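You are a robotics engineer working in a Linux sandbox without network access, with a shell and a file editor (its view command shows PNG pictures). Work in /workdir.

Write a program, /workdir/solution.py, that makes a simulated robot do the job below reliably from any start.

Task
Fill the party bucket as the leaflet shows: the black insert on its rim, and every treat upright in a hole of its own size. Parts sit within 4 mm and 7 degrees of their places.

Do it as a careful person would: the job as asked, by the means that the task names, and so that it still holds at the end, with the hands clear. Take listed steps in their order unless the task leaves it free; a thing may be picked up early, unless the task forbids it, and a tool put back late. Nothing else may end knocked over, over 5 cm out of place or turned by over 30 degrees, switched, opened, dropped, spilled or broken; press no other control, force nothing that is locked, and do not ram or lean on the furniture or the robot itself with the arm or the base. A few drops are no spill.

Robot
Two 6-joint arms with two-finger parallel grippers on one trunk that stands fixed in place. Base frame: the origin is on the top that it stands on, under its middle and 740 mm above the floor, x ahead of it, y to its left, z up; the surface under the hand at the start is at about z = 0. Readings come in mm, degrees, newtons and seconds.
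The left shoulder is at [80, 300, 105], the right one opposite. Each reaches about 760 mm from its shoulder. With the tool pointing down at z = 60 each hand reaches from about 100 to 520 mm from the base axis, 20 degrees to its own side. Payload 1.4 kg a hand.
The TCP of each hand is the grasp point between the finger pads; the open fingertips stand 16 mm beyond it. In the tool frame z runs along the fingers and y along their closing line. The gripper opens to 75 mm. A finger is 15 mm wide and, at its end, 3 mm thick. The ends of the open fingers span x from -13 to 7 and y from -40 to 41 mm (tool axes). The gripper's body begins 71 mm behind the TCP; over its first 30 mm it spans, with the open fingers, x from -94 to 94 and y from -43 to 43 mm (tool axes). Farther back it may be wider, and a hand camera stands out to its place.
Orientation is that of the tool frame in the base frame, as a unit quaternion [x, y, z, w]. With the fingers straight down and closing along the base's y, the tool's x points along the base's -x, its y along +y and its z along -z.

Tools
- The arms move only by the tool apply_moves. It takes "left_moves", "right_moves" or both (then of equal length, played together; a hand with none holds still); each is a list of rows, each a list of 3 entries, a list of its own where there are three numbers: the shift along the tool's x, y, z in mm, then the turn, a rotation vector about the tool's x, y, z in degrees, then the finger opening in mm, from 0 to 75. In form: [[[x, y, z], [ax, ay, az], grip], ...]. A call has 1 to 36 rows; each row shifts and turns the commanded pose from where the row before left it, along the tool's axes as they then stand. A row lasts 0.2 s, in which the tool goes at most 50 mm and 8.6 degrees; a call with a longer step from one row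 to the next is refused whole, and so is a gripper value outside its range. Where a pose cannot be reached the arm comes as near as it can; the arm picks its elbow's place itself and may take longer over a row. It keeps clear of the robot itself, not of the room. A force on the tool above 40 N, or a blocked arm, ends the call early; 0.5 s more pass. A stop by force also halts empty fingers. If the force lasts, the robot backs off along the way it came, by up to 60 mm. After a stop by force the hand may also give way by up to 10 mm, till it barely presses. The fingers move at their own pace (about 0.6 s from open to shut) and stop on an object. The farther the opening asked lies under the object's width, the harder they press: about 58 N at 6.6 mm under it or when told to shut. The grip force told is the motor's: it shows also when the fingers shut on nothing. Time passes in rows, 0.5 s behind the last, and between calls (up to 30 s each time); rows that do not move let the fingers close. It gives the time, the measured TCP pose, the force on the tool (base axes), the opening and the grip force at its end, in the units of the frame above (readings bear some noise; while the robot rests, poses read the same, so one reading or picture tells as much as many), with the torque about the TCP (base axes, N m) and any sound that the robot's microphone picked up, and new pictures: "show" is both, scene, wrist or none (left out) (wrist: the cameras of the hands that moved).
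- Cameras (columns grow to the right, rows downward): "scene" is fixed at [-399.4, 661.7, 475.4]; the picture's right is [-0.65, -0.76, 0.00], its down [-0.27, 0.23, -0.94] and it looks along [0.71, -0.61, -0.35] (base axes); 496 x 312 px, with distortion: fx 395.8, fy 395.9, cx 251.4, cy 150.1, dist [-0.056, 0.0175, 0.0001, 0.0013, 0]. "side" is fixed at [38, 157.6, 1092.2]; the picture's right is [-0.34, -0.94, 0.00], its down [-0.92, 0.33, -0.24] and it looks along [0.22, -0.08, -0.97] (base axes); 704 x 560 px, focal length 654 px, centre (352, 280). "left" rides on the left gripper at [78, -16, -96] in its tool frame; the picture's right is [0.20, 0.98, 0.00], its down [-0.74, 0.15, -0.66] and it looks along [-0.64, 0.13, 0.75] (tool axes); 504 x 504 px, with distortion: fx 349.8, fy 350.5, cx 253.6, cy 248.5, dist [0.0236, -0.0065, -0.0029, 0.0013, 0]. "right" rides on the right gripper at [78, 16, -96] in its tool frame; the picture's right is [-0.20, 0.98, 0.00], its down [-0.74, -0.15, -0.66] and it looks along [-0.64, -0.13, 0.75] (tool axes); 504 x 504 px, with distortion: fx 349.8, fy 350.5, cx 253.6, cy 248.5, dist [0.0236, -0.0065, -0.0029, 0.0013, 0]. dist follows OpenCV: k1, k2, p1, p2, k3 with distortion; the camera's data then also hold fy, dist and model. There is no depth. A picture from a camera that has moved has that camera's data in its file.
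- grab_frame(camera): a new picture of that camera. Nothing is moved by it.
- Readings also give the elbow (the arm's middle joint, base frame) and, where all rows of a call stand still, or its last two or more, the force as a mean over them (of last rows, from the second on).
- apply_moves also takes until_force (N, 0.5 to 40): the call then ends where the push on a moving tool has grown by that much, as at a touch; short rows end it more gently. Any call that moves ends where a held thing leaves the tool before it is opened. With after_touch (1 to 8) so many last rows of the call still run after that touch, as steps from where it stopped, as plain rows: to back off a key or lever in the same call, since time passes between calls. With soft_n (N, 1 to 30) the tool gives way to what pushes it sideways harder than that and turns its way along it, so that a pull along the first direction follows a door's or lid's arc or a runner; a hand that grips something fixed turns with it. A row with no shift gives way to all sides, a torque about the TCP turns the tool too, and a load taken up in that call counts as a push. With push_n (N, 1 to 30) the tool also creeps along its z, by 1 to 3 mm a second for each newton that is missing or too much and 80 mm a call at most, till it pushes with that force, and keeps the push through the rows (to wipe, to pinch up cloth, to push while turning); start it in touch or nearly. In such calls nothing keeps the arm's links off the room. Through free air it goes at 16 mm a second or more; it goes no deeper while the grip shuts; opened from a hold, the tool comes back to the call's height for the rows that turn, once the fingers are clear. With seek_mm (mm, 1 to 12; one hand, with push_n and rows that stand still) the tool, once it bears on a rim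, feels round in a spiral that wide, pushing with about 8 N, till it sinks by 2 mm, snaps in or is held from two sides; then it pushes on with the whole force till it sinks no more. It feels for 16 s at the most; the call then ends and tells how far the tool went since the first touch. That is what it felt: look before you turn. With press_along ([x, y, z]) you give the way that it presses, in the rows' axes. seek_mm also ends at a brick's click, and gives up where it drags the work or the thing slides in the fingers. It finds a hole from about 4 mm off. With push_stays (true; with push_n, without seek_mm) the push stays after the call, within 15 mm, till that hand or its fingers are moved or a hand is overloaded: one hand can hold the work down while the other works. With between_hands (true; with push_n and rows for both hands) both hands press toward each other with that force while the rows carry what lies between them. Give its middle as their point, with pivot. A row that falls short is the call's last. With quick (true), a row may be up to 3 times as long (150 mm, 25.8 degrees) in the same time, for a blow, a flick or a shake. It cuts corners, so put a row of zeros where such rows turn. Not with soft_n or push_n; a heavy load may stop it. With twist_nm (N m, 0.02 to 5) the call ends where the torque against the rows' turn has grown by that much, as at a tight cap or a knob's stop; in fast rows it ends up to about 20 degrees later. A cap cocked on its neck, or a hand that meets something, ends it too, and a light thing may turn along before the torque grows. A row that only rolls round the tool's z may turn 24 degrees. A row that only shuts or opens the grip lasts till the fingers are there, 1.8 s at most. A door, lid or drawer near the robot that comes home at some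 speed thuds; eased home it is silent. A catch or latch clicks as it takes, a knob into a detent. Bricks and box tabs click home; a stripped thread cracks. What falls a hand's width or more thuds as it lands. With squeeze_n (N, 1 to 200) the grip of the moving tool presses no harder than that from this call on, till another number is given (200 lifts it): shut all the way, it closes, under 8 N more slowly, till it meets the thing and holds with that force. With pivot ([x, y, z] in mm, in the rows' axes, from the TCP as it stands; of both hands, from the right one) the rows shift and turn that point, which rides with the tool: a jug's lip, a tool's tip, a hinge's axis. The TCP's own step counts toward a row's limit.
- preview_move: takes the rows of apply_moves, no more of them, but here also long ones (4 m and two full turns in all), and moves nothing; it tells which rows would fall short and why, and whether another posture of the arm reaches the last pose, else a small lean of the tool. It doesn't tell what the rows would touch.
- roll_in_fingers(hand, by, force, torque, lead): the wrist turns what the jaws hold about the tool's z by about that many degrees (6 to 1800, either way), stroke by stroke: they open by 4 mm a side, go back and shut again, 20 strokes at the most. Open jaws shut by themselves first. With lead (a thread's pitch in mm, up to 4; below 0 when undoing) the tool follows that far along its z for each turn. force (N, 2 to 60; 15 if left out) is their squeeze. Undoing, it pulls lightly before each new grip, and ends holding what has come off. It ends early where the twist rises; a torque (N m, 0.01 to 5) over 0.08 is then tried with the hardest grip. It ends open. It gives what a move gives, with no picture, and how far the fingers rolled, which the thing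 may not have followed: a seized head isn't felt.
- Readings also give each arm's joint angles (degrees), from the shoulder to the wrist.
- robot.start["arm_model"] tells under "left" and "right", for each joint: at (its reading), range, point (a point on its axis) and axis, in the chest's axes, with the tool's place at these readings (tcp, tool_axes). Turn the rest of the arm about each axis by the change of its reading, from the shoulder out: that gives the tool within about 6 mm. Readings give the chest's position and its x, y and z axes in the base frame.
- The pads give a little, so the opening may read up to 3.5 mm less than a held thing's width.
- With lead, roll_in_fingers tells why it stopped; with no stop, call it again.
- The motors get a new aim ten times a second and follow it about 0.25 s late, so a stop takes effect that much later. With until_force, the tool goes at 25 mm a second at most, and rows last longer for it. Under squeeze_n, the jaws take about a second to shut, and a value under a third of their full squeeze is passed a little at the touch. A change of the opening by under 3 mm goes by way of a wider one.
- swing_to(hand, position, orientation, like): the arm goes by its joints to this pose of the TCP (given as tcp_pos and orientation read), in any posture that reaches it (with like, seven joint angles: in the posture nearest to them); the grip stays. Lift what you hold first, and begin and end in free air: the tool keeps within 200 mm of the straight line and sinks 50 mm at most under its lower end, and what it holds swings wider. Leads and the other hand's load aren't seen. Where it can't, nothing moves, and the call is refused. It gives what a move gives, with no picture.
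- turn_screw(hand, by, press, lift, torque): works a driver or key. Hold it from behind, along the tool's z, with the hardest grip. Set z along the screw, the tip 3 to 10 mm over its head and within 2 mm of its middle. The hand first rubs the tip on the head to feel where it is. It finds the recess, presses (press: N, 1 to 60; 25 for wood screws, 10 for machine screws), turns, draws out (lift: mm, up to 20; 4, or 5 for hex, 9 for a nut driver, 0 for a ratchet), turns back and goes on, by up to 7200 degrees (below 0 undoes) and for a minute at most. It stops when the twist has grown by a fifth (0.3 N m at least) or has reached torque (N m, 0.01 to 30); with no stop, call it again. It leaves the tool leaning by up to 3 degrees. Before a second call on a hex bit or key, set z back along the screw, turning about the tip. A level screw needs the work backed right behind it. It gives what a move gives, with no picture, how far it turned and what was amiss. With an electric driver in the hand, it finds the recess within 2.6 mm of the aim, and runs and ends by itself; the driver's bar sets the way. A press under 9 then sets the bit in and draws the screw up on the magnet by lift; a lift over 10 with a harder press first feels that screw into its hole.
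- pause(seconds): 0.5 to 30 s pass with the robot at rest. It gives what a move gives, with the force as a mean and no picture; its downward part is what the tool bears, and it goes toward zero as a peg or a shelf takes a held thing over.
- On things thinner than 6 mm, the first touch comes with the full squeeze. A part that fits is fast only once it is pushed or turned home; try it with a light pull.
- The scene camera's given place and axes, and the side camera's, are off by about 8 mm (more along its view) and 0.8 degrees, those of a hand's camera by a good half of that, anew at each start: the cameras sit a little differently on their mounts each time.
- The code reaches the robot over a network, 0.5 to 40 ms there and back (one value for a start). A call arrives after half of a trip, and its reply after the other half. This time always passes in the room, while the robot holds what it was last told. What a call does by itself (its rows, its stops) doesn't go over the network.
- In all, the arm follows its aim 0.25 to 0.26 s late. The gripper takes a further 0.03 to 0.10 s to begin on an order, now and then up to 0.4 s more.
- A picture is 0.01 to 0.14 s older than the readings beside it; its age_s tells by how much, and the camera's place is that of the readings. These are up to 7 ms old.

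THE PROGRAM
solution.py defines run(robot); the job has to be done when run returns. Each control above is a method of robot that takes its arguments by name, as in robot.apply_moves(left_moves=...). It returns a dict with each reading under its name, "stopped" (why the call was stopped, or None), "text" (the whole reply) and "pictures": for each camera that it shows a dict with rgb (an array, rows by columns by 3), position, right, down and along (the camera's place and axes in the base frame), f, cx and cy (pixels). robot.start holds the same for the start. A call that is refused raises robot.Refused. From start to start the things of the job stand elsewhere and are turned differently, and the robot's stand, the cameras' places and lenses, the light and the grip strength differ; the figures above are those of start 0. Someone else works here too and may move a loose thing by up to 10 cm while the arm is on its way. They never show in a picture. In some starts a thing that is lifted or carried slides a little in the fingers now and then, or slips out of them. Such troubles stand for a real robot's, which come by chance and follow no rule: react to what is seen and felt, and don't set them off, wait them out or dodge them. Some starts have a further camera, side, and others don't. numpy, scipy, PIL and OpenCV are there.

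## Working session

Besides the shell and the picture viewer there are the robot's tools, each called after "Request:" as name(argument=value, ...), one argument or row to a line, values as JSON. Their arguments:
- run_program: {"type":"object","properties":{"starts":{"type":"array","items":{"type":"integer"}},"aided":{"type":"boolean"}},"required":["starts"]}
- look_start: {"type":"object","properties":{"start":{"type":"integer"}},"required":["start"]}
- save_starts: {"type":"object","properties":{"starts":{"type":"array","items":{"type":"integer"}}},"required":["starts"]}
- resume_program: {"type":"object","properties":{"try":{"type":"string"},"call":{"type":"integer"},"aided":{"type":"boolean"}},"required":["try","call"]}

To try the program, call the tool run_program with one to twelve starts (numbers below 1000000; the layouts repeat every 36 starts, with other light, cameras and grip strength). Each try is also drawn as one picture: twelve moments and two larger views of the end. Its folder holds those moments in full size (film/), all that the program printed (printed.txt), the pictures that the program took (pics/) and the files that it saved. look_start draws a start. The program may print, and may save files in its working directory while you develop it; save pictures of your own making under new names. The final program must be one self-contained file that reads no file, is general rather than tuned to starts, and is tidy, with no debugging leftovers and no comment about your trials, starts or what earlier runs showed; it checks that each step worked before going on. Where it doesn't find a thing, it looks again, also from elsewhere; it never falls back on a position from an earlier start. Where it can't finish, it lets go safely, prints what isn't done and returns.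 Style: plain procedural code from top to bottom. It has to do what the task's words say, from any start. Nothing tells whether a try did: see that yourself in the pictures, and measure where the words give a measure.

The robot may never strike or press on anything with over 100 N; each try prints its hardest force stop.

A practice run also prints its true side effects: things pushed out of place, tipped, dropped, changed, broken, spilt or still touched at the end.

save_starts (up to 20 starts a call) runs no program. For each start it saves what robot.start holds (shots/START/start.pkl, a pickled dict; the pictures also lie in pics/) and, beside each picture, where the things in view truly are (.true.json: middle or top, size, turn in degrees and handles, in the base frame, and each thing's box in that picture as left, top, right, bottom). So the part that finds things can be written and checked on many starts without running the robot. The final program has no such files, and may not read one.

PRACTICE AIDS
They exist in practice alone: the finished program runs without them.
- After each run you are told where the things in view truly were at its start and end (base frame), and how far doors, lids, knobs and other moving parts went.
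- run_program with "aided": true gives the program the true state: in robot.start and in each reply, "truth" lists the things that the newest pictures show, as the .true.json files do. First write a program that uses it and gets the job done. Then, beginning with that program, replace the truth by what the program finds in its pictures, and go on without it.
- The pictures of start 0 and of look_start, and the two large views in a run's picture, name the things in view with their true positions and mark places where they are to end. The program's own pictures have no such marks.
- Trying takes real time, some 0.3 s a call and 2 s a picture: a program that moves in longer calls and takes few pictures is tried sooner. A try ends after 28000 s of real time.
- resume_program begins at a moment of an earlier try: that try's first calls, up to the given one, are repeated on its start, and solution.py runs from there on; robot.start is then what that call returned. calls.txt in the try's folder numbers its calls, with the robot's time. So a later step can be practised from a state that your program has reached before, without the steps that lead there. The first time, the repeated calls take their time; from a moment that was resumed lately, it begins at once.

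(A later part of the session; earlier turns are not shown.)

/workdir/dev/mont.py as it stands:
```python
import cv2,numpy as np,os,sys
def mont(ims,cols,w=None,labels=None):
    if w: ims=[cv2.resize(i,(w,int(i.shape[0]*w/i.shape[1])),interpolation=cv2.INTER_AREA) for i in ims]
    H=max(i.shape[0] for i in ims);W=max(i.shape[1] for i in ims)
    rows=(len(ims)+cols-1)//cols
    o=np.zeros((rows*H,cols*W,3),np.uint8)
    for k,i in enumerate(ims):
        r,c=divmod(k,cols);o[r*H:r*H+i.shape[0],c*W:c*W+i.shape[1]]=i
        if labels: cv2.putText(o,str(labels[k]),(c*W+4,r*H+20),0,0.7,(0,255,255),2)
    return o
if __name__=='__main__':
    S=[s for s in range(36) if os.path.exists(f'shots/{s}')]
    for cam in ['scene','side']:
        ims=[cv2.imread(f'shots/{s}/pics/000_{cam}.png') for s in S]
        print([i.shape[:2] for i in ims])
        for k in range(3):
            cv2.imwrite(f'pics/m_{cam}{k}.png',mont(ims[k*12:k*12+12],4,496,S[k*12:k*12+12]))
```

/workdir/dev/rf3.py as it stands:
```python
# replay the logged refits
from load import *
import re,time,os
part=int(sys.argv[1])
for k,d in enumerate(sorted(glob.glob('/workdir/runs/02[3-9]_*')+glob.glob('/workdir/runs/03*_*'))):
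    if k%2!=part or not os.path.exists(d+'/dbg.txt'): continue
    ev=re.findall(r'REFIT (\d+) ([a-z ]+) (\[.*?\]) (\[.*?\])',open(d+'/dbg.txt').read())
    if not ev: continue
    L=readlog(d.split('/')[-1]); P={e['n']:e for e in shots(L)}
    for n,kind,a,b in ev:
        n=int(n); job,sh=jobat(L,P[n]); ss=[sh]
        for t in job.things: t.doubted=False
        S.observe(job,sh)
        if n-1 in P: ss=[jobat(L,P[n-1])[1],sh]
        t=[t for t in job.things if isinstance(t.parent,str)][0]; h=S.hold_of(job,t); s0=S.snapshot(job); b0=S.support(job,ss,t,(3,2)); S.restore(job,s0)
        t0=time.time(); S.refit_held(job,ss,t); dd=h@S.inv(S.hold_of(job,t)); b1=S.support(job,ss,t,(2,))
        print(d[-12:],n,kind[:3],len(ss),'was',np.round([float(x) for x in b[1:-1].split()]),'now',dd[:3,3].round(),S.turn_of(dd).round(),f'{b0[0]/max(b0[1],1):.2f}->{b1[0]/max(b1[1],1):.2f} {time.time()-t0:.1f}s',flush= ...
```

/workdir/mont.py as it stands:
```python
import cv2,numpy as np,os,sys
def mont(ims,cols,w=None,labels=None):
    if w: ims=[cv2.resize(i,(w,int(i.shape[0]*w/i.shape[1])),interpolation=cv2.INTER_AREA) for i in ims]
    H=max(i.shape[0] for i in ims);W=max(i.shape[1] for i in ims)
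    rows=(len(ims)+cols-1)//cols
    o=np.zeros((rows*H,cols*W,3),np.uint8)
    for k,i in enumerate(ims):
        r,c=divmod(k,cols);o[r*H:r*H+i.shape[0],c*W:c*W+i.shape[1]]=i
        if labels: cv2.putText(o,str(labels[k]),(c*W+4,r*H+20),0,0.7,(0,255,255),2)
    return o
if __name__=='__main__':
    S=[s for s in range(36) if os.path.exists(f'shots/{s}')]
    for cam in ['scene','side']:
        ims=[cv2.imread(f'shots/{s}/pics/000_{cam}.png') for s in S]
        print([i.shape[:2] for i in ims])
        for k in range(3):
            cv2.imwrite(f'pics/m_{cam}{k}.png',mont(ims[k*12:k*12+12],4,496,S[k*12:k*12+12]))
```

```bash
cd /workdir/dev && sed -i 's/        n=int(n); job,sh=jobat/        n=int(n)\n        if n not in P: continue\n        job,sh=jobat/' rf3.py && export OMP_NUM_THREADS=1 OPENBLAS_NUM_THREADS=1 && (timeout 550 python3 rf3.py 0 > /tmp/r0.txt 2>&1 & timeout 550 python3 rf3.py 1 > /tmp/r1.txt 2>&1; wait); cat /tmp/r0.txt /tmp/r1.txt; cat load.py | head -30
```

```text
023_start113 483 bub 2 was [-0. -2.  0.] now [-1. -0.  0.] [-0. -2.  0.] 0.75->0.87 0.4s
023_start118 97 lol 2 was [ 0. -0. -0.] now [-2. -0.  1.] [ 0. -0. -0.] 0.59->0.83 2.5s
023_start118 154 lol 2 was [ 1. -2.  0.] now [ 1. -1. -0.] [-1. -0. -0.] 0.49->0.92 0.5s
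023_start126 190 lol 1 was [3. 0. 0.] now [ 1.  4. -0.] [ 3. -0.  0.] 0.49->0.80 0.2s
024_start145 207 swe 2 was [-0.  0.  1.] now [ 0. -0. -0.] [-0.  0. -0.] 0.71->0.65 2.3s
024_start145 564 bub 2 was [-0. -2.  0.] now [-1.  0.  1.] [ 0. -2. -0.] 0.71->0.88 0.5s
024_start147 201 lol 2 was [-3. -0. -0.] now [-0.  0. -0.] [ 0. -0. -0.] 0.57->0.57 7.9s
024_start149 228 swe 2 was [ 0. -0. -1.] now [ 0. -0.  0.] [-0. -0.  0.] 0.76->0.75 1.9s
024_start149 296 swe 2 was [ 0. -1.  1.] now [-1.  0.  1.] [ 0. -1. -0.] 0.65->0.81 4.3s
024_start149 334 bub 2 was [ 0. -2.  1.] now [ 0. -0. -0.] [-0.  0. -0.] 0.75->0.74 2.1s
024_start151 67 lol 2 was [ 0.  1. -0.] now [-0. -0. -0.] [ 0.  0. -0.] 0.71->0.65 2.6s
024_start151 75 lol 2 was [-0.  0. -0.] now [-2. -0.  0.] [-0.  0. -0.] 0.62->0.84 2.7s
024_start151 106 lol 2 was [ 0. -0.  0.] now [ 0. -0.  0.] [-0.  0.  0.] 0.73->0.65 2.5s
024_start151 113 lol 2 was [-0.  1.  0.] now [-2. -0.  0.] [-0.  1.  0.] 0.63->0.83 2.7s
024_start151 156 lol 1 was [ 2. -2.  0.] now [-0.  4.  0.] [3. 1. 0.] 0.45->0.82 0.3s
024_start151 282 swe 2 was [ 0. -1.  1.] now [-1.  0.  1.] [ 0. -1.  0.] 0.72->0.85 0.5s
024_start151 339 swe 2 was [ 0. -2. -4.] now [0. 0. 0.] [0. 0. 0.] 0.64->0.63 8.6s
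024_start151 445 bub 2 was [-0. -2.  0.] now [-1. -0.  0.] [ 0. -1.  0.] 0.77->0.87 0.4s
024_start151 524 bub 2 was [ 0. -0. -0.] now [-1.  1.  0.] [ 0. -0. -0.] 0.59->0.61 3.6s
024_start154 416 bub 2 was [-0. -2.  1.] now [-2. -0.  1.] [-0. -2.  1.] 0.73->0.91 1.8s
024_start154 455 bub 2 was [-1. -2.  0.] now [-1. -0.  2.] [-1. -2.  0.] 0.54->0.79 1.5s
025_start146 134 lol 1 was [-1. 13. -0.] now [-18.  -2.   2.] [-1. 13. -0.] 0.65->0.81 1.3s
025_start146 224 lol 1 was [-2.  4. -0.] now [ 2. -4. -0.] [-3. -1.  0.] 0.30->0.84 0.3s
025_start156 213 lol 1 was [ 3. -7.  0.] now [14.  4. -0.] [ 3. -7.  0.] 0.41->0.82 1.3s
025_start156 217 lol 2 was [ 3.  7. -1.] now [-19.   4.   3.] [ 3.  7. -1.] 0.46->0.73 7.5s
026_start155 414 bub 2 was [ 2.  2. -0.] now [-3.  1.  0.] [1. 1. 0.] 0.41->0.82 0.4s
027_start198 217 lol 2 was [-0. -1.  0.] now [ 4. -0. -1.] [-0. -1.  0.] 0.59->0.77 5.7s
023_start115 381 bub 2 was [-0. -2.  1.] now [-1. -0.  2.] [-0. -2.  1.] 0.58->0.91 1.5s
023_start119 56 lol 2 was [ 1. -1. -0.] now [-0.  0.  0.] [ 0. -0. -0.] 0.40->0.37 6.5s
023_start119 60 lol 2 was [0. 2. 0.] now [-4.  0.  1.] [0. 2. 0.] 0.54->0.77 2.0s
023_start119 234 swe 2 was [-1. -1. -0.] now [0. 0. 0.] [-0.  0. -0.] 0.47->0.48 7.0s
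023_start119 240 swe 2 was [ 1.  3. -0.] now [-1.  0. -2.] [ 1.  2. -0.] 0.61->0.81 1.9s
023_start119 401 bub 2 was [ 2. -0.  0.] now [-3.  1.  2.] [ 2. -0.  0.] 0.44->0.73 1.8s
023_start119 405 bub 2 was [1. 1. 0.] now [-2.  2.  1.] [2. 1. 0.] 0.49->0.77 0.4s
023_start119 420 bub 2 was [ 1. -0.  0.] now [-2.  1.  2.] [ 1. -0.  0.] 0.59->0.81 2.1s
023_start119 423 bub 2 was [ 1. -0.  0.] now [-1.  1. -0.] [ 1. -0.  0.] 0.55->0.75 0.4s
023_start122 342 bub 2 was [-0. -1.  1.] now [-1.  0.  2.] [ 0. -1. -0.] 0.76->0.95 2.2s
023_start122 418 bub 2 was [ 0. -0.  0.] now [2. 1. 0.] [ 0. -1.  0.] 0.50->0.75 0.3s
023_start125 59 lol 1 was [4. 8. 0.] now [0. 3. 0.] [ 2. -1. -0.] 0.55->0.97 0.3s
023_start125 63 lol 2 was [ -2. -10.   1.] now [11. -2.  3.] [ -2. -10.   1.] 0.49->0.75 5.0s
023_start125 171 lol 2 was [ 3. -0. -1.] now [-0.  5.  1.] [ 3. -0. -0.] 0.53->0.77 0.5s
023_start125 266 swe 1 was [ 2. -0.  0.] now [-0. -0.  0.] [-0.  0.  0.] 0.35->0.26 4.5s
024_start144 248 swe 2 was [1. 6. 0.] now [ 0. -0. -0.] [-0.  0.  0.] 0.33->0.31 6.0s
024_start144 342 swe 1 was [-1. -4.  0.] now [-0.  0.  0.] [ 0. -0. -0.] 0.38->0.17 3.7s
024_start144 347 swe 2 was [0. 2. 1.] now [-7.  2.  8.] [0. 2. 1.] 0.47->0.81 2.1s
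024_start146 286 swe 1 was [ -2. -12.  -0.] now [0. 0. 0.] [ 0. -0. -0.] 0.50->0.51 3.8s
024_start146 289 swe 1 was [ 2. 13.  1.] now [-18.   3.   0.] [ 2. 13.  1.] 0.42->1.00 1.0s
024_start146 395 bub 2 was [ 0. -2.  0.] now [-0. -0.  0.] [ 0. -0. -0.] 0.73->0.72 1.7s
024_start146 435 bub 2 was [ 1. -2. -0.] now [-3.  1.  1.] [ 2. -0. -1.] 0.46->0.67 1.8s
024_start146 440 bub 2 was [ 0.  0. -0.] now [0. 0. 0.] [-0.  0.  0.] 0.64->0.44 6.4s
024_start148 56 lol 1 was [-1.  0.  0.] now [-0. -0.  0.] [-0.  0. -0.] 0.72->0.73 1.4s
024_start148 186 lol 1 was [ 0.  0. -0.] now [ 0. -0.  0.] [ 0.  0. -0.] 0.66->0.65 5.5s
024_start148 260 swe 2 was [-0. -1.  1.] now [ 0. -0.  0.] [-0. -0. -0.] 0.79->0.72 2.1s
024_start148 363 bub 2 was [ 0. -1. -0.] now [ 0. -0.  0.] [0. 0. 0.] 0.79->0.73 1.6s
024_start150 99 lol 2 was [-1. -0.  0.] now [-0. -0.  0.] [ 0.  0. -0.] 0.63->0.54 6.3s
024_start150 106 lol 2 was [ 2.  1. -0.] now [-0. -0.  0.] [-0.  0.  0.] 0.71->0.57 2.4s
024_start150 393 bub 2 was [ 0. -2. -0.] now [-2. -0.  1.] [-0. -1.  0.] 0.73->0.94 0.4s
024_start153 274 swe 2 was [1. 3. 1.] now [-5.  1.  0.] [1. 3. 0.] 0.40->0.83 0.3s
025_start145 165 lol 1 was [  3. -32.   1.] now [38.  2. 20.] [  3. -32.   1.] 0.27->0.70 5.5s
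025_start149 284 swe 2 was [-1.  3. -0.] now [-6. -2.  1.] [-1.  3. -0.] 0.67->0.91 2.1s
026_start156 340 swe 1 was [ -1. -17.  -0.] now [16. -1.  7.] [ -1. -17.  -0.] 0.50->0.69 1.4s
026_start156 344 swe 2 was [ 3. 11.  0.] now [-13.   3.  -1.] [ 3. 11.  0.] 0.42->0.87 2.5s
027_start192 184 lol 2 was [-0. -1.  0.] now [ 3. -0. -0.] [-0. -1.  0.] 0.60->0.83 0.5s
027_start197 62 lol 1 was [ -1. -20.  -1.] now [37. -2.  0.] [ -1. -20.  -1.] 0.45->0.68 2.6s
027_start197 87 lol 2 was [ 3. 19. -0.] now [-32.   4.   8.] [ 3. 19.  0.] 0.62->0.72 2.2s
027_start201 82 lol 1 was [ 4.  7. -0.] now [ 1.  4. -0.] [ 3. -1. -0.] 0.50->0.93 0.3s
027_start201 87 lol 2 was [-1. -7.  0.] now [13. -2.  0.] [-1. -7.  0.] 0.60->0.82 2.9s
import sys,glob,types; sys.path.insert(0,'/workdir/dev')
import numpy as np, cv2, pickle
np.set_printoptions(precision=2,suppress=True,linewidth=190)
from mont import mont
S=types.ModuleType('S')
SRC=''.join(open(f).read() for f in sorted(glob.glob('/workdir/src/*.py')))
open('/tmp/S.py','w').write(SRC)
exec(compile(SRC,'/tmp/S.py','exec'),S.__dict__)
def overlay(job,shot,things,k=2,gamma=.75,flip=True):
    im=cv2.resize(cv2.cvtColor(shot.lens['rgb'],cv2.COLOR_RGB2BGR),None,fx=k,fy=k,interpolation=cv2.INTER_CUBIC); im=(255*(im/255.)**gamma).astype(np.uint8)
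    f=S.poses(job); C=S.inv(f[shot.side]@S.mount_pose(job,shot.side)); sa={a:C@b for a,b in f.items()}
    for t in things:
        if isinstance(t,str): e=S.finger_edges(job,shot); T=sa[shot.side]
        elif S.known(t): e=S.visible_edges(job,shot,t,sa); T=sa[id(t)]
        else: continue
        if len(e.points)==0: continue
        o,st=S.measure(shot,e,T,2); u=S.project(shot,S.moved(T,e.points))
        for p,a,b in zip(u,o,st): cv2.circle(im,(int(round((p[0]+.5)*k-.5)),int(round((p[1]+.5)*k-.5))),1,(0,255,0) if b and abs(a)<1.3 else (0,0,255) if b else (255,128,0),-1)
    return cv2.rotate(im,cv2.ROTATE_180) if flip else im
def agree(r,T): return ' '.join(f'{t.kind[:3]}{t.seen.count}:{t.seen.share:.2f}'+(f'/{t.seen.holes:.2f}' if t.seen.holes else '') for t in T if t.seen.count)+f' s={r.surprise:.1f}'
def readlog(d):
    L=pickle.load(open(f'/workdir/runs/{d}/log.pkl','rb'))
    for e in L:
        for p in e['r'].get('pictures',{}).values(): p['rgb']=cv2.imdecode(p['rgb'],1)
    return L
def jobat(L,e):
    job=S.new_job(types.SimpleNamespace(start=L[0]['r'])); j=e['job']; job.state=j['state'].copy(); job.covariance=j['cov'].copy(); job.looked=dict(j['looked'])
    for t,f in zip(job.things,j['things']):
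        vars(t).update(f); t.parent=job.things[f['parent']] if isinstance(f['parent'],int) else f['parent']
    S.take_readings(job,e['r']); side=list(e['r']['pictures'])[0]
```

```bash
cd /workdir/dev && cat rf2.py && export OMP_NUM_THREADS=1 OPENBLAS_NUM_THREADS=1 && python3 rf2.py 027_start197:62 025_start156:213 026_start156:340 025_start146:134; sed -n 1,400p ../src/c_filter.py
```

```text
# rf2.py run:n ... : raw zoom, before and after the refit
from load import *
ims=[];lab=[]
for a in sys.argv[1:]:
    run,n=a.split(':'); L=readlog(run); e=[e for e in L if e['n']==int(n) and 'job' in e][0]; job,sh=jobat(L,e)
    for t in job.things: t.doubted=False
    S.observe(job,sh); t=[t for t in job.things if isinstance(t.parent,str)][0]
    u=S.project(sh,S.moved(S.inv(S.camera_pose(job,sh.side))@S.pose_of(job,t),np.array([[0,0,55.]])))[0]; K=2.4
    def crop(im):
        x,y=int((503-u[0])*K),int((503-u[1])*K); im=cv2.copyMakeBorder(im,400,400,400,400,0); return im[y+400-330:y+400+330,x+400-160:x+400+160]
    ims.append(crop(overlay(job,sh,[t],K))); S.refit_held(job,[sh],t); ims.append(crop(overlay(job,sh,[t],K))); lab+=[a[4:],'after']
cv2.imwrite('/tmp/v.png',mont(ims,6,None,lab))
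# ---------------------------------------------------------------- what is known

# The filter's state: for each arm its joint offsets (6), the shift of its base (3) and the shift and turn
# of its camera (6); for each thing a shift and a turn (6) from its nominal pose.
ARM_STATE = {"left": 0, "right": 15}
ARM_SPREAD = np.array([1, 1, 1, 3, 3, 3, 10, 10, 10, 3.2, 3.2, 5.5, 0.4, 0.4, 0.4])
# Spreads of a thing's pose along and about its own axes.
ON_TABLE = (40, 40, 0.2, 0.1, 0.1, 10)
IN_HOLE = (0.6, 0.6, 0.4, 1.3, 1.3, 0)
ON_RIM = (1.5, 1.5, 2, 1, 1, 1)
ASKEW = (5, 5, 10, 8, 8, 2)
LYING = (4, 8, 8, 10, 6, 0)
IN_FINGERS = (1.5, 0.4, 1.5, 1.5, 3, 1)
BY_KNOB = (1.5, 1.5, 1.5, 2, 2, 2)
SLID = (3, 3, 6, 5, 5, 3)
LET_GO = (0.8, 0.8, 3, 2, 2, 0)
ROCKED = (0.5, 0.5, 0.5, 3, 3, 0)
DRIFT = (0.1, 0.1, 0.02, 0.02, 0.02, 0.05)
WOBBLE = (0.1, 0.1, 0.05, 0.3, 0.3, 0)
CREEP = (0.3, 0.1, 0.5, 0.3, 0.8, 0.3)
NUDGED = (1.5, 1.5, 0, 0, 0, 1)
# How loosely the shape of a thing follows its true outline.
ROUGHNESS = {"bucket": 7, "block": 2, "lollipop": 3, "sweet tube": 2, "bubble tube": 2}
UNSEEN = SimpleNamespace(count=0, share=0.0, hole_count=0, holes=0.0)


class Trouble(Exception):
    """A step cannot be done; the text says why."""


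def new_job(robot):
    job = SimpleNamespace(robot=robot, tool={}, aim={}, gap={}, grip={}, mount={}, looked={}, width={}, things=[],
                          setbacks=0, put_back_at=None, cleared=None, inspected=False, tried=Counter(),
                          random=np.random.default_rng(0))
    take_readings(job, robot.start)
    for side in BASES:
        job.mount[side] = inv(job.tool[side]) @ camera_reading(robot.start["pictures"][side])
        job.looked[side] = arm_joints(side, job.tool[side])
        job.aim[side], job.grip[side] = job.tool[side], FULL_OPENING
        job.width[side] = max(400.0, abs(job.tool[side][1, 3]) + 70)
    for kind in ["bucket", "insert", "block"] + [kind for kind in TREATS for _ in range(4)]:
        at = 30 + 6 * len(job.things)
        job.things.append(SimpleNamespace(state=slice(at, at + 6), kind=kind, parent=None, nominal=None, hole=None,
                                          lost=True, doubted=False, seen=UNSEEN, failures=0))
    job.bucket, job.insert, job.block, *job.treats = job.things
    job.state = np.zeros(30 + 6 * len(job.things))
    job.covariance = np.diag(np.r_[ARM_SPREAD, ARM_SPREAD, np.zeros(6 * len(job.things))] ** 2)
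    for k, treat in enumerate(job.treats):
        seat(job, treat, job.block, k % 4)
    return job


def take_readings(job, reply):
    for side in BASES:
        turn = np.degrees(Rotation.from_quat(reply[side + "_orientation"]).as_rotvec())
        job.tool[side] = frame(reply[side + "_tcp_pos"], turn)
        job.gap[side] = reply[side + "_finger_gap"]
    return reply


def camera_reading(picture):
    axes = np.column_stack([picture["right"], picture["down"], picture["along"]])
    return frame(picture["position"], np.degrees(Rotation.from_matrix(axes).as_rotvec()))


def loosen(job, thing, spread, pivot=0.0):
    """Allow for a thing having moved by about the spread. It tilts about the pivot's height."""
    lever = np.diag(np.array(spread, float))
    lever[0, 4], lever[1, 3] = -pivot * np.radians(spread[4]), pivot * np.radians(spread[3])
    job.covariance[thing.state, thing.state] += lever @ lever.T


def doubt(job):
    """Allow for the arms' errors having been misjudged, and for things having moved, also in the fingers."""
    for first in ARM_STATE.values():
        errors = first + np.arange(9)
        job.covariance[errors, errors] += (0.3 * ARM_SPREAD[:9]) ** 2
    for thing in job.things:
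        thing.doubted = True
        if thing.parent in ("left", "right"):
            loosen(job, thing, IN_FINGERS, GRIP_HEIGHT[thing.kind])


def assume(job, thing, parent, nominal, spread, pivot=0.0):
    """Start a thing's estimate afresh, on a parent: a thing, a side, or None for the table."""
    thing.parent, thing.nominal, thing.hole, thing.lost = parent, nominal, None, False
    job.state[thing.state] = job.covariance[thing.state] = job.covariance[:, thing.state] = 0
    loosen(job, thing, spread, pivot)


def holes_of(holder, kind):
    return (INSERT_HOLES if holder.kind == "insert" else BLOCK_HOLES)[kind]


def seat(job, treat, holder, number, spread=IN_HOLE):
    assume(job, treat, holder, holes_of(holder, treat.kind)[number], spread)
    treat.hole = number


def filled_holes(job, holder):
    return [(treat.kind, treat.hole) for treat in job.treats if treat.parent is holder]


def root_of(thing):
    """The thing on the table or in a hand that carries this one."""
    return root_of(thing.parent) if isinstance(thing.parent, SimpleNamespace) else thing


def riders(job, thing):
    """A thing and all that rests on it."""
    return [thing] + [rider for other in job.things if other.parent is thing for rider in riders(job, other)]


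def level_at(job, place):
    """The height of the surface at a place: the top of the insert, of the block, or the table."""
    on_insert, on_block = (inv(pose_of(job, holder))[:2] @ (*place[:2], 0, 1) for holder in (job.insert, job.block))
    if norm(on_insert) < INSERT_RADIUS:
        return INSERT_SEAT + PLATE_TOP
    return BLOCK_SIZE[2] * (np.abs(on_block) < BLOCK_SIZE[:2] / 2).all()


def known(thing):
    return not root_of(thing).lost


def was_seen(thing):
    return root_of(thing).nominal is not None


def tool_pose(job, side, state=None):
    """Where the tool truly is."""
    errors = (job.state if state is None else state)[..., ARM_STATE[side]:]
    return frame(errors[..., 6:9]) @ arm_frames(side, arm_joints(side, job.tool[side]) + errors[..., :6])[-1]


def joints_for(job, side, tool):
    """The joint readings at which the tool truly has this pose."""
    errors = job.state[ARM_STATE[side]:]
    return arm_joints(side, frame(-errors[6:9]) @ tool) - errors[:6]


def mount_pose(job, side, state=None):
    errors = (job.state if state is None else state)[..., ARM_STATE[side]:]
    return job.mount[side] @ frame(errors[..., 9:12], errors[..., 12:15])


def camera_pose(job, side, state=None):
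    return tool_pose(job, side, state) @ mount_pose(job, side, state)


def poses(job, state=None):
    """The pose of both tools, under their sides, and the latest known pose of each thing, under its id."""
    state = job.state if state is None else state
    found = {side: tool_pose(job, side, state) for side in BASES}
    for thing in filter(was_seen, job.things):
        errors = state[..., thing.state]
        parent = thing.parent if isinstance(thing.parent, str) else id(thing.parent)
        found[id(thing)] = found.get(parent, np.eye(4)) @ thing.nominal @ frame(errors[..., :3], errors[..., 3:])
    return found


def pose_of(job, thing):
    return poses(job)[id(thing)]


def forget(job, thing):
    """Count a thing as lost. Its last pose is kept only to begin the search there and to keep clear of it."""
    pose = pose_of(job, thing)
    assume(job, thing, None, raised(pose, -pose[2, 3]), np.zeros(6))
    thing.lost = True


# ---------------------------------------------------------------- seeing

def develop(job, side, picture):
    """A hand camera's picture, ready for measuring."""
    job.tool[side] = camera_reading(picture) @ inv(job.mount[side])
    joints = arm_joints(side, job.tool[side])
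    errors, turned = ARM_STATE[side] + np.arange(9), np.abs(joints - job.looked[side])
    play_and_sag = np.minimum(0.01 + turned, 0.1) + np.minimum(0.006 * turned, 0.25)
    job.covariance[errors, errors] += np.r_[play_and_sag, np.full(3, 4 * play_and_sag.mean())] ** 2
    job.looked[side] = joints
    rgb = cv2.GaussianBlur(picture["rgb"].astype(np.float32), (0, 0), 0.6)
    shot = SimpleNamespace(side=side, lens=picture, rgb=rgb, logs=np.log(rgb + 12),
                           hidden=np.zeros(rgb.shape[:2], np.uint8))
    for hand in BASES:
        for piece in gripper_pieces(hand, job.gap[hand])[:3 if hand == side else 4]:
            points = moved(inv(camera_pose(job, side)) @ tool_pose(job, hand), piece)
            if hand == side or points[:, 2].min() > 5:
                hide(shot, points)
    shot.soft = cv2.GaussianBlur(shot.logs, (0, 0), 2)
    return shot


def hide(shot, points):
    """Leave a convex piece, given in the camera's frame, out of all measuring."""
    flat = points[:, :2] / np.maximum(points[:, 2:], 5) * shot.lens["f"] + (shot.lens["cx"], shot.lens["cy"])
    hull = cv2.convexHull(np.rint(flat).astype(np.int32))
    cv2.fillConvexPoly(shot.hidden, hull, 1)
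    cv2.polylines(shot.hidden, [hull], True, 1, 7)


def project(shot, points):
    """Pixels of points in the camera's frame; those far out of view land far outside the picture."""
    lens = shot.lens
    k1, k2, p1, p2, k3 = lens.get("dist", np.zeros(5))
    x, y = (np.clip(points[..., k] / np.maximum(points[..., 2], 1e-3), -1.2, 1.2) for k in range(2))
    square = x * x + y * y
    gain = 1 + square * (k1 + square * (k2 + square * k3))
    across = x * gain + 2 * p1 * x * y + p2 * (square + 2 * x * x)
    down = y * gain + 2 * p2 * x * y + p1 * (square + 2 * y * y)
    return np.stack([lens["cx"] + lens["f"] * across, lens["cy"] + lens.get("fy", lens["f"]) * down], -1)


def sample(image, pixels):
    """The image at a two-dimensional array of pixel positions."""
    if not pixels.size:
        return np.zeros(pixels.shape[:2] + image.shape[2:])
    return cv2.remap(image, pixels.astype(np.float32), None, cv2.INTER_LINEAR, borderMode=cv2.BORDER_REPLICATE)


def in_picture(shot, pixels):
    return ((pixels > 3) & (pixels < np.array(shot.hidden.shape[::-1]) - 4)).all(-1)


def rim_of(part, eye):
    """The closed line of a part's points that makes its outline for this eye, clockwise in the picture."""
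    points = part.points
    if part.colour == "stick":
        return points[[0, -1]] * (0, 0, 1)
    if part.hole is not None:
        sight = eye - points
        behind_lip = (sight[:, :2] * (part.mouth - points)[:, :2]).sum(1) > sight[:, 2] * CHAMFER
        points = np.where(behind_lip[:, None], part.mouth, points)
    ahead = points.mean(0) - eye
    right = np.cross(ahead, (0.01, 0.02, 1))
    sight = (points - eye) @ np.column_stack([right, np.cross(ahead, right) / norm(ahead), ahead])
    corners = cv2.convexHull((sight[:, :2] / np.maximum(sight[:, 2:], 1)).astype(np.float32), returnPoints=False)[:, 0]
    return points[np.r_[corners, corners[0]]]


def along(line, spacing):
    """Evenly spread points on a line, and its direction at them."""
    run = np.r_[0, np.cumsum(norm(np.diff(line, axis=0), axis=1))]
    count = max(int(run[-1] / spacing), 10)
    at = (np.arange(count)[:, None] + (0.3, 0.5, 0.7)) * run[-1] / count
    points = np.stack([np.interp(at, run, line[:, k]) for k in range(3)], -1)
    return points[:, 1], points[:, 2] - points[:, 0]


def behind_cones(points, eye, cones):
    """For each point and cone, whether the cone lies between the point and the eye."""
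    x, y, low_radius, low, high_radius, high = np.array(cones, float).T
    start, sight = points[:, None], (eye - points)[:, None] + 1e-6
    ends = np.sort([(low + 0.2 - start[..., 2]) / sight[..., 2], (high - 0.2 - start[..., 2]) / sight[..., 2]], axis=0)
    first, last = np.maximum(ends[0], 0), np.minimum(ends[1], 1)
    slope = (high_radius - low_radius) / (high - low)
    dx, dy, radius = start[..., 0] - x, start[..., 1] - y, low_radius - 0.1 + slope * (start[..., 2] - low)
    a = sight[..., 0] ** 2 + sight[..., 1] ** 2 - (slope * sight[..., 2]) ** 2
    b = dx * sight[..., 0] + dy * sight[..., 1] - radius * slope * sight[..., 2]
    tries = np.array([first, last, np.clip(-b / a, first, last)])
    return (first < last) & ((a * tries + 2 * b) * tries + dx * dx + dy * dy < radius * radius).any(0)


def edges_of(shot, parts, pose, spacing):
    """Points on the outlines of parts, so many pixels apart, for a pose in the camera's frame."""
    eye = inv(pose)[:3, 3]
    spacing *= norm(eye - parts[0].points.mean(0)) / shot.lens["f"]
    if eye[2] - PLATE_TOP < 0.3 * norm(eye[:2]):  # holes don't show at a grazing angle
        parts = [part for part in parts if part.hole is None]
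    lines = [(k, *along(rim_of(part, eye), spacing)) for k, part in enumerate(parts) if part.colour]
    owner = np.concatenate([np.full(len(points), k) for k, points, _ in lines])
    points, ways = (np.vstack([line[k] for line in lines]) for k in (1, 2))
    is_hole = np.array([part.hole is not None for part in parts])[owner]
    lifted = np.where(is_hole[:, None], points * (1, 1, 0) + (0, 0, PLATE_TOP), points)
    solids = [k for k, part in enumerate(parts) if part.cone]
    cones = [parts[k].cone for k in solids]
    keys = np.array([COLOURS.get(part.colour, (0, 0, 0)) for part in parts], np.float32)
    colours = keys[owner]
    others = owner[:, None] != solids
    backed = behind_cones(3 * points - 2 * eye, eye, cones) & others & ~is_hole[:, None]
    alike = (colours[:, None] == keys[solids]).all(-1)
    shown = ~(behind_cones(lifted, eye, cones) & others | backed & alike).any(1)
    shown &= backed.any(1) | (colours != COLOURS["trim"]).any(1)
    is_stick = np.array([part.colour == "stick" for part in parts])[owner]
    edges = SimpleNamespace(points=points, lifted=lifted, ways=ways, colours=colours,
                            is_hole=is_hole, is_stick=is_stick)
    return only(edges, shown)


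def only(edges, keep):
    return SimpleNamespace(**{name: values[keep] for name, values in vars(edges).items()})


def pixels_and_normals(shot, edges, pose):
    pixels = project(shot, moved(pose, edges.points))
    way = project(shot, moved(pose, edges.points + 0.1 * edges.ways)) - pixels
    return pixels, way[:, ::-1] * (1, -1) / (norm(way, axis=1, keepdims=True) + 1e-9)


def visible_edges(job, shot, thing, seen_as):
    """The outline of a thing, less what the hand and the other things hide. seen_as: poses in the camera's frame."""
    pose, filled = seen_as[id(thing)], filled_holes(job, thing)
    edges = edges_of(shot, [part for part in SHAPES[thing.kind] if part.hole not in filled], pose, 4)
    pixels = project(shot, moved(pose, edges.points))
    edges = only(edges, in_picture(shot, pixels) & (sample(shot.hidden, pixels[None])[0] == 0))
    for other in filter(known, job.things):
        if other is not thing and len(edges.points):
            back = inv(seen_as[id(other)])
            cones = [part.cone for part in SHAPES[other.kind] if part.cone]
            edges = only(edges, ~behind_cones(moved(back @ pose, edges.lifted), back[:3, 3], cones).any(1))
    return edges


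def finger_edges(job, shot):
    line = FINGER_EDGE + (0, job.gap[shot.side] / 2, 0)
    points, ways = (np.vstack(pair) for pair in zip(along(line, 2), along(line[::-1] * (1, -1, 1), 2)))
    edges = SimpleNamespace(points=points, ways=ways, colours=np.tile(np.float32(COLOURS["dark"]), (len(points), 1)),
                            is_hole=np.zeros(len(points), bool), is_stick=np.zeros(len(points), bool))
    return only(edges, in_picture(shot, project(shot, moved(inv(mount_pose(job, shot.side)), points))))


def measure_stick(shot, pixels, normals, reach, radius):
    """Like measure, for points on the axis of a stick with this radius in pixels."""
    steps = np.arange(-2 * reach, 2 * reach + 1) / 2

    def strip(shifts):
        lines = [pixels[:, None] + (steps + shift)[:, None] * normals[:, None] + k * normals[:, None, ::-1] * (1, -1)
                 for shift in shifts for k in (-1.5, 0, 1.5)]
        return sum(sample(shot.logs, line) for line in lines) / len(lines)

    middle, flank = strip(radius * np.array([-0.6, 0, 0.6])), radius + np.array([0.8, 1.8])
    ridge = np.sqrt(np.maximum(((middle - strip(flank)) * (middle - strip(-flank))).sum(-1), 0))
    peak = (np.sqrt(ridge) / (1 + 0.5 * (steps / reach) ** 2)).argmax(1)
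    weights = ridge ** 4 * np.exp(-0.5 * ((steps - steps[peak, None]) / 1.5) ** 2) + 1e-12
    height = ridge[np.arange(len(peak)), peak]
    return (weights * steps).sum(1) / weights.sum(1), (height > 0.06) * np.minimum(height / (0.02 * reach), 1)


def measure(shot, edges, pose, reach):
    """How far outside each edge point, in pixels, the picture shows its edge, and how strongly, from 0 to 1."""
    pixels, normals = pixels_and_normals(shot, edges, pose)
    width = 2 + reach // 2
    steps = np.arange(-2 * reach - width - 4, 2 * reach + width + 5) / 2
    line = pixels[:, None] + steps[:, None] * normals[:, None]
    beside = [line + k * normals[:, None, ::-1] * (1, -1) for k in (-1, 0, 1)]
    logs, rgb = (sum(sample(image, where) for where in beside) / 3 for image in (shot.logs, shot.rgb))
    means = sliding_window_view(logs, width, axis=1).mean(-1)
    change = means[:, :-width - 1] - means[:, width + 1:]
    coloured = edges.colours.any(1)[:, None]
    fall = np.where(coloured, (change * edges.colours[:, None]).sum(-1), 0.7 * norm(change, axis=-1))
    steps, slope = steps[width:-width], (rgb[:, :-2] - rgb[:, 2:])[:, width - 1:1 - width]
    peak = (np.sqrt(np.maximum(fall, 0)) * (np.abs(steps) <= reach) / (1 + 0.5 * (steps / reach) ** 2)).argmax(1)
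    weights = (slope ** 2).sum(-1) ** 2 * np.exp(-0.5 * ((steps - steps[peak, None]) / 1.2) ** 2) + 1e-9
    fall = fall[np.arange(len(peak)), peak]
    strength = (fall > np.where(edges.is_hole, 0.04, 0.07)) * np.minimum(fall / (0.03 * reach), 1)
    offsets, stick = (weights * steps).sum(1) / weights.sum(1), edges.is_stick
    if stick.any():
        radius = STICK_RADIUS * shot.lens["f"] / norm(moved(pose, edges.points[stick]), axis=1).mean()
        offsets[stick], strength[stick] = measure_stick(shot, pixels[stick], normals[stick], reach + 1, radius)
    return offsets, strength


def fit(job, shot, things, reaches=(14, 9, 5, 3, 2, 2), start=None, holes=True):
    """Fit things to a picture and note with each how well it was seen. Gives the new estimate without adopting it."""
    size = len(job.state)
    state, nudges = job.state if start is None else start, np.vstack([np.zeros(size), 0.01 * np.eye(size)])
    small = frame(0.01 * np.eye(6, 3), 0.01 * np.eye(6, 3, -3))
    floor = np.diag(np.array([0.1, 0.1, 0.1, 0.08, 0.08, 0.08, 0.25]) ** 2)
    outlines = {}
    for reach in reaches:
        found = poses(job, state + nudges)
        to_camera = inv(found[shot.side] @ mount_pose(job, shot.side, state + nudges))
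        seen_as = {key: to_camera[0] @ pose[0] for key, pose in found.items()}
        information, pull = np.zeros((size, size)), np.zeros(size)
        for thing in things:
            fingers = thing.kind == "fingers"
            stack = to_camera @ found[shot.side if fingers else id(thing)]
            if reach > 5 or id(thing) not in outlines:
                outlines[id(thing)] = finger_edges(job, shot) if fingers else visible_edges(job, shot, thing, seen_as)
            edges = only(outlines[id(thing)], holes | ~outlines[id(thing)].is_hole)
            thing.seen = UNSEEN
            if len(edges.points) < 8:
                continue
            blur = 2 if thing.kind == "bucket" else 0  # its gloss softens its outline
            offsets, strength = measure(shot, edges, stack[0], reach + blur)
            good = (strength > 0) & (np.abs(offsets) < 1.3 + blur)
            rim, holes_seen = good[~edges.is_hole], good[edges.is_hole]
            thing.seen = SimpleNamespace(count=len(good), share=rim.sum() / max(len(rim), 1),
                                         hole_count=len(holes_seen), holes=holes_seen.sum() / max(len(holes_seen), 1))
            # The thing's own pose in this picture, with the width of its edges as a seventh unknown ...
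            pixels, normals = pixels_and_normals(shot, edges, stack[0])
            slopes = ((project(shot, moved(stack[0] @ small, edges.points)) - pixels) * normals).sum(-1) / 0.01
            slopes = np.vstack([slopes, ~edges.is_stick])
            weighted = slopes * strength / (1 + (2 * offsets / (reach + blur)) ** 2) ** 2 / (0.35 * (reach + blur)) ** 2
            soften = inv(np.eye(7) + weighted @ slopes.T @ floor * ROUGHNESS.get(thing.kind, 1) ** 2)
            # ... and how that pose depends on the state.
            change = inv(stack[0]) @ stack[1:]
            link = np.column_stack([change[:, :3, 3], turn_of(change), np.zeros(size)]) / 0.01
            information += link @ soften @ weighted @ slopes.T @ link.T
```

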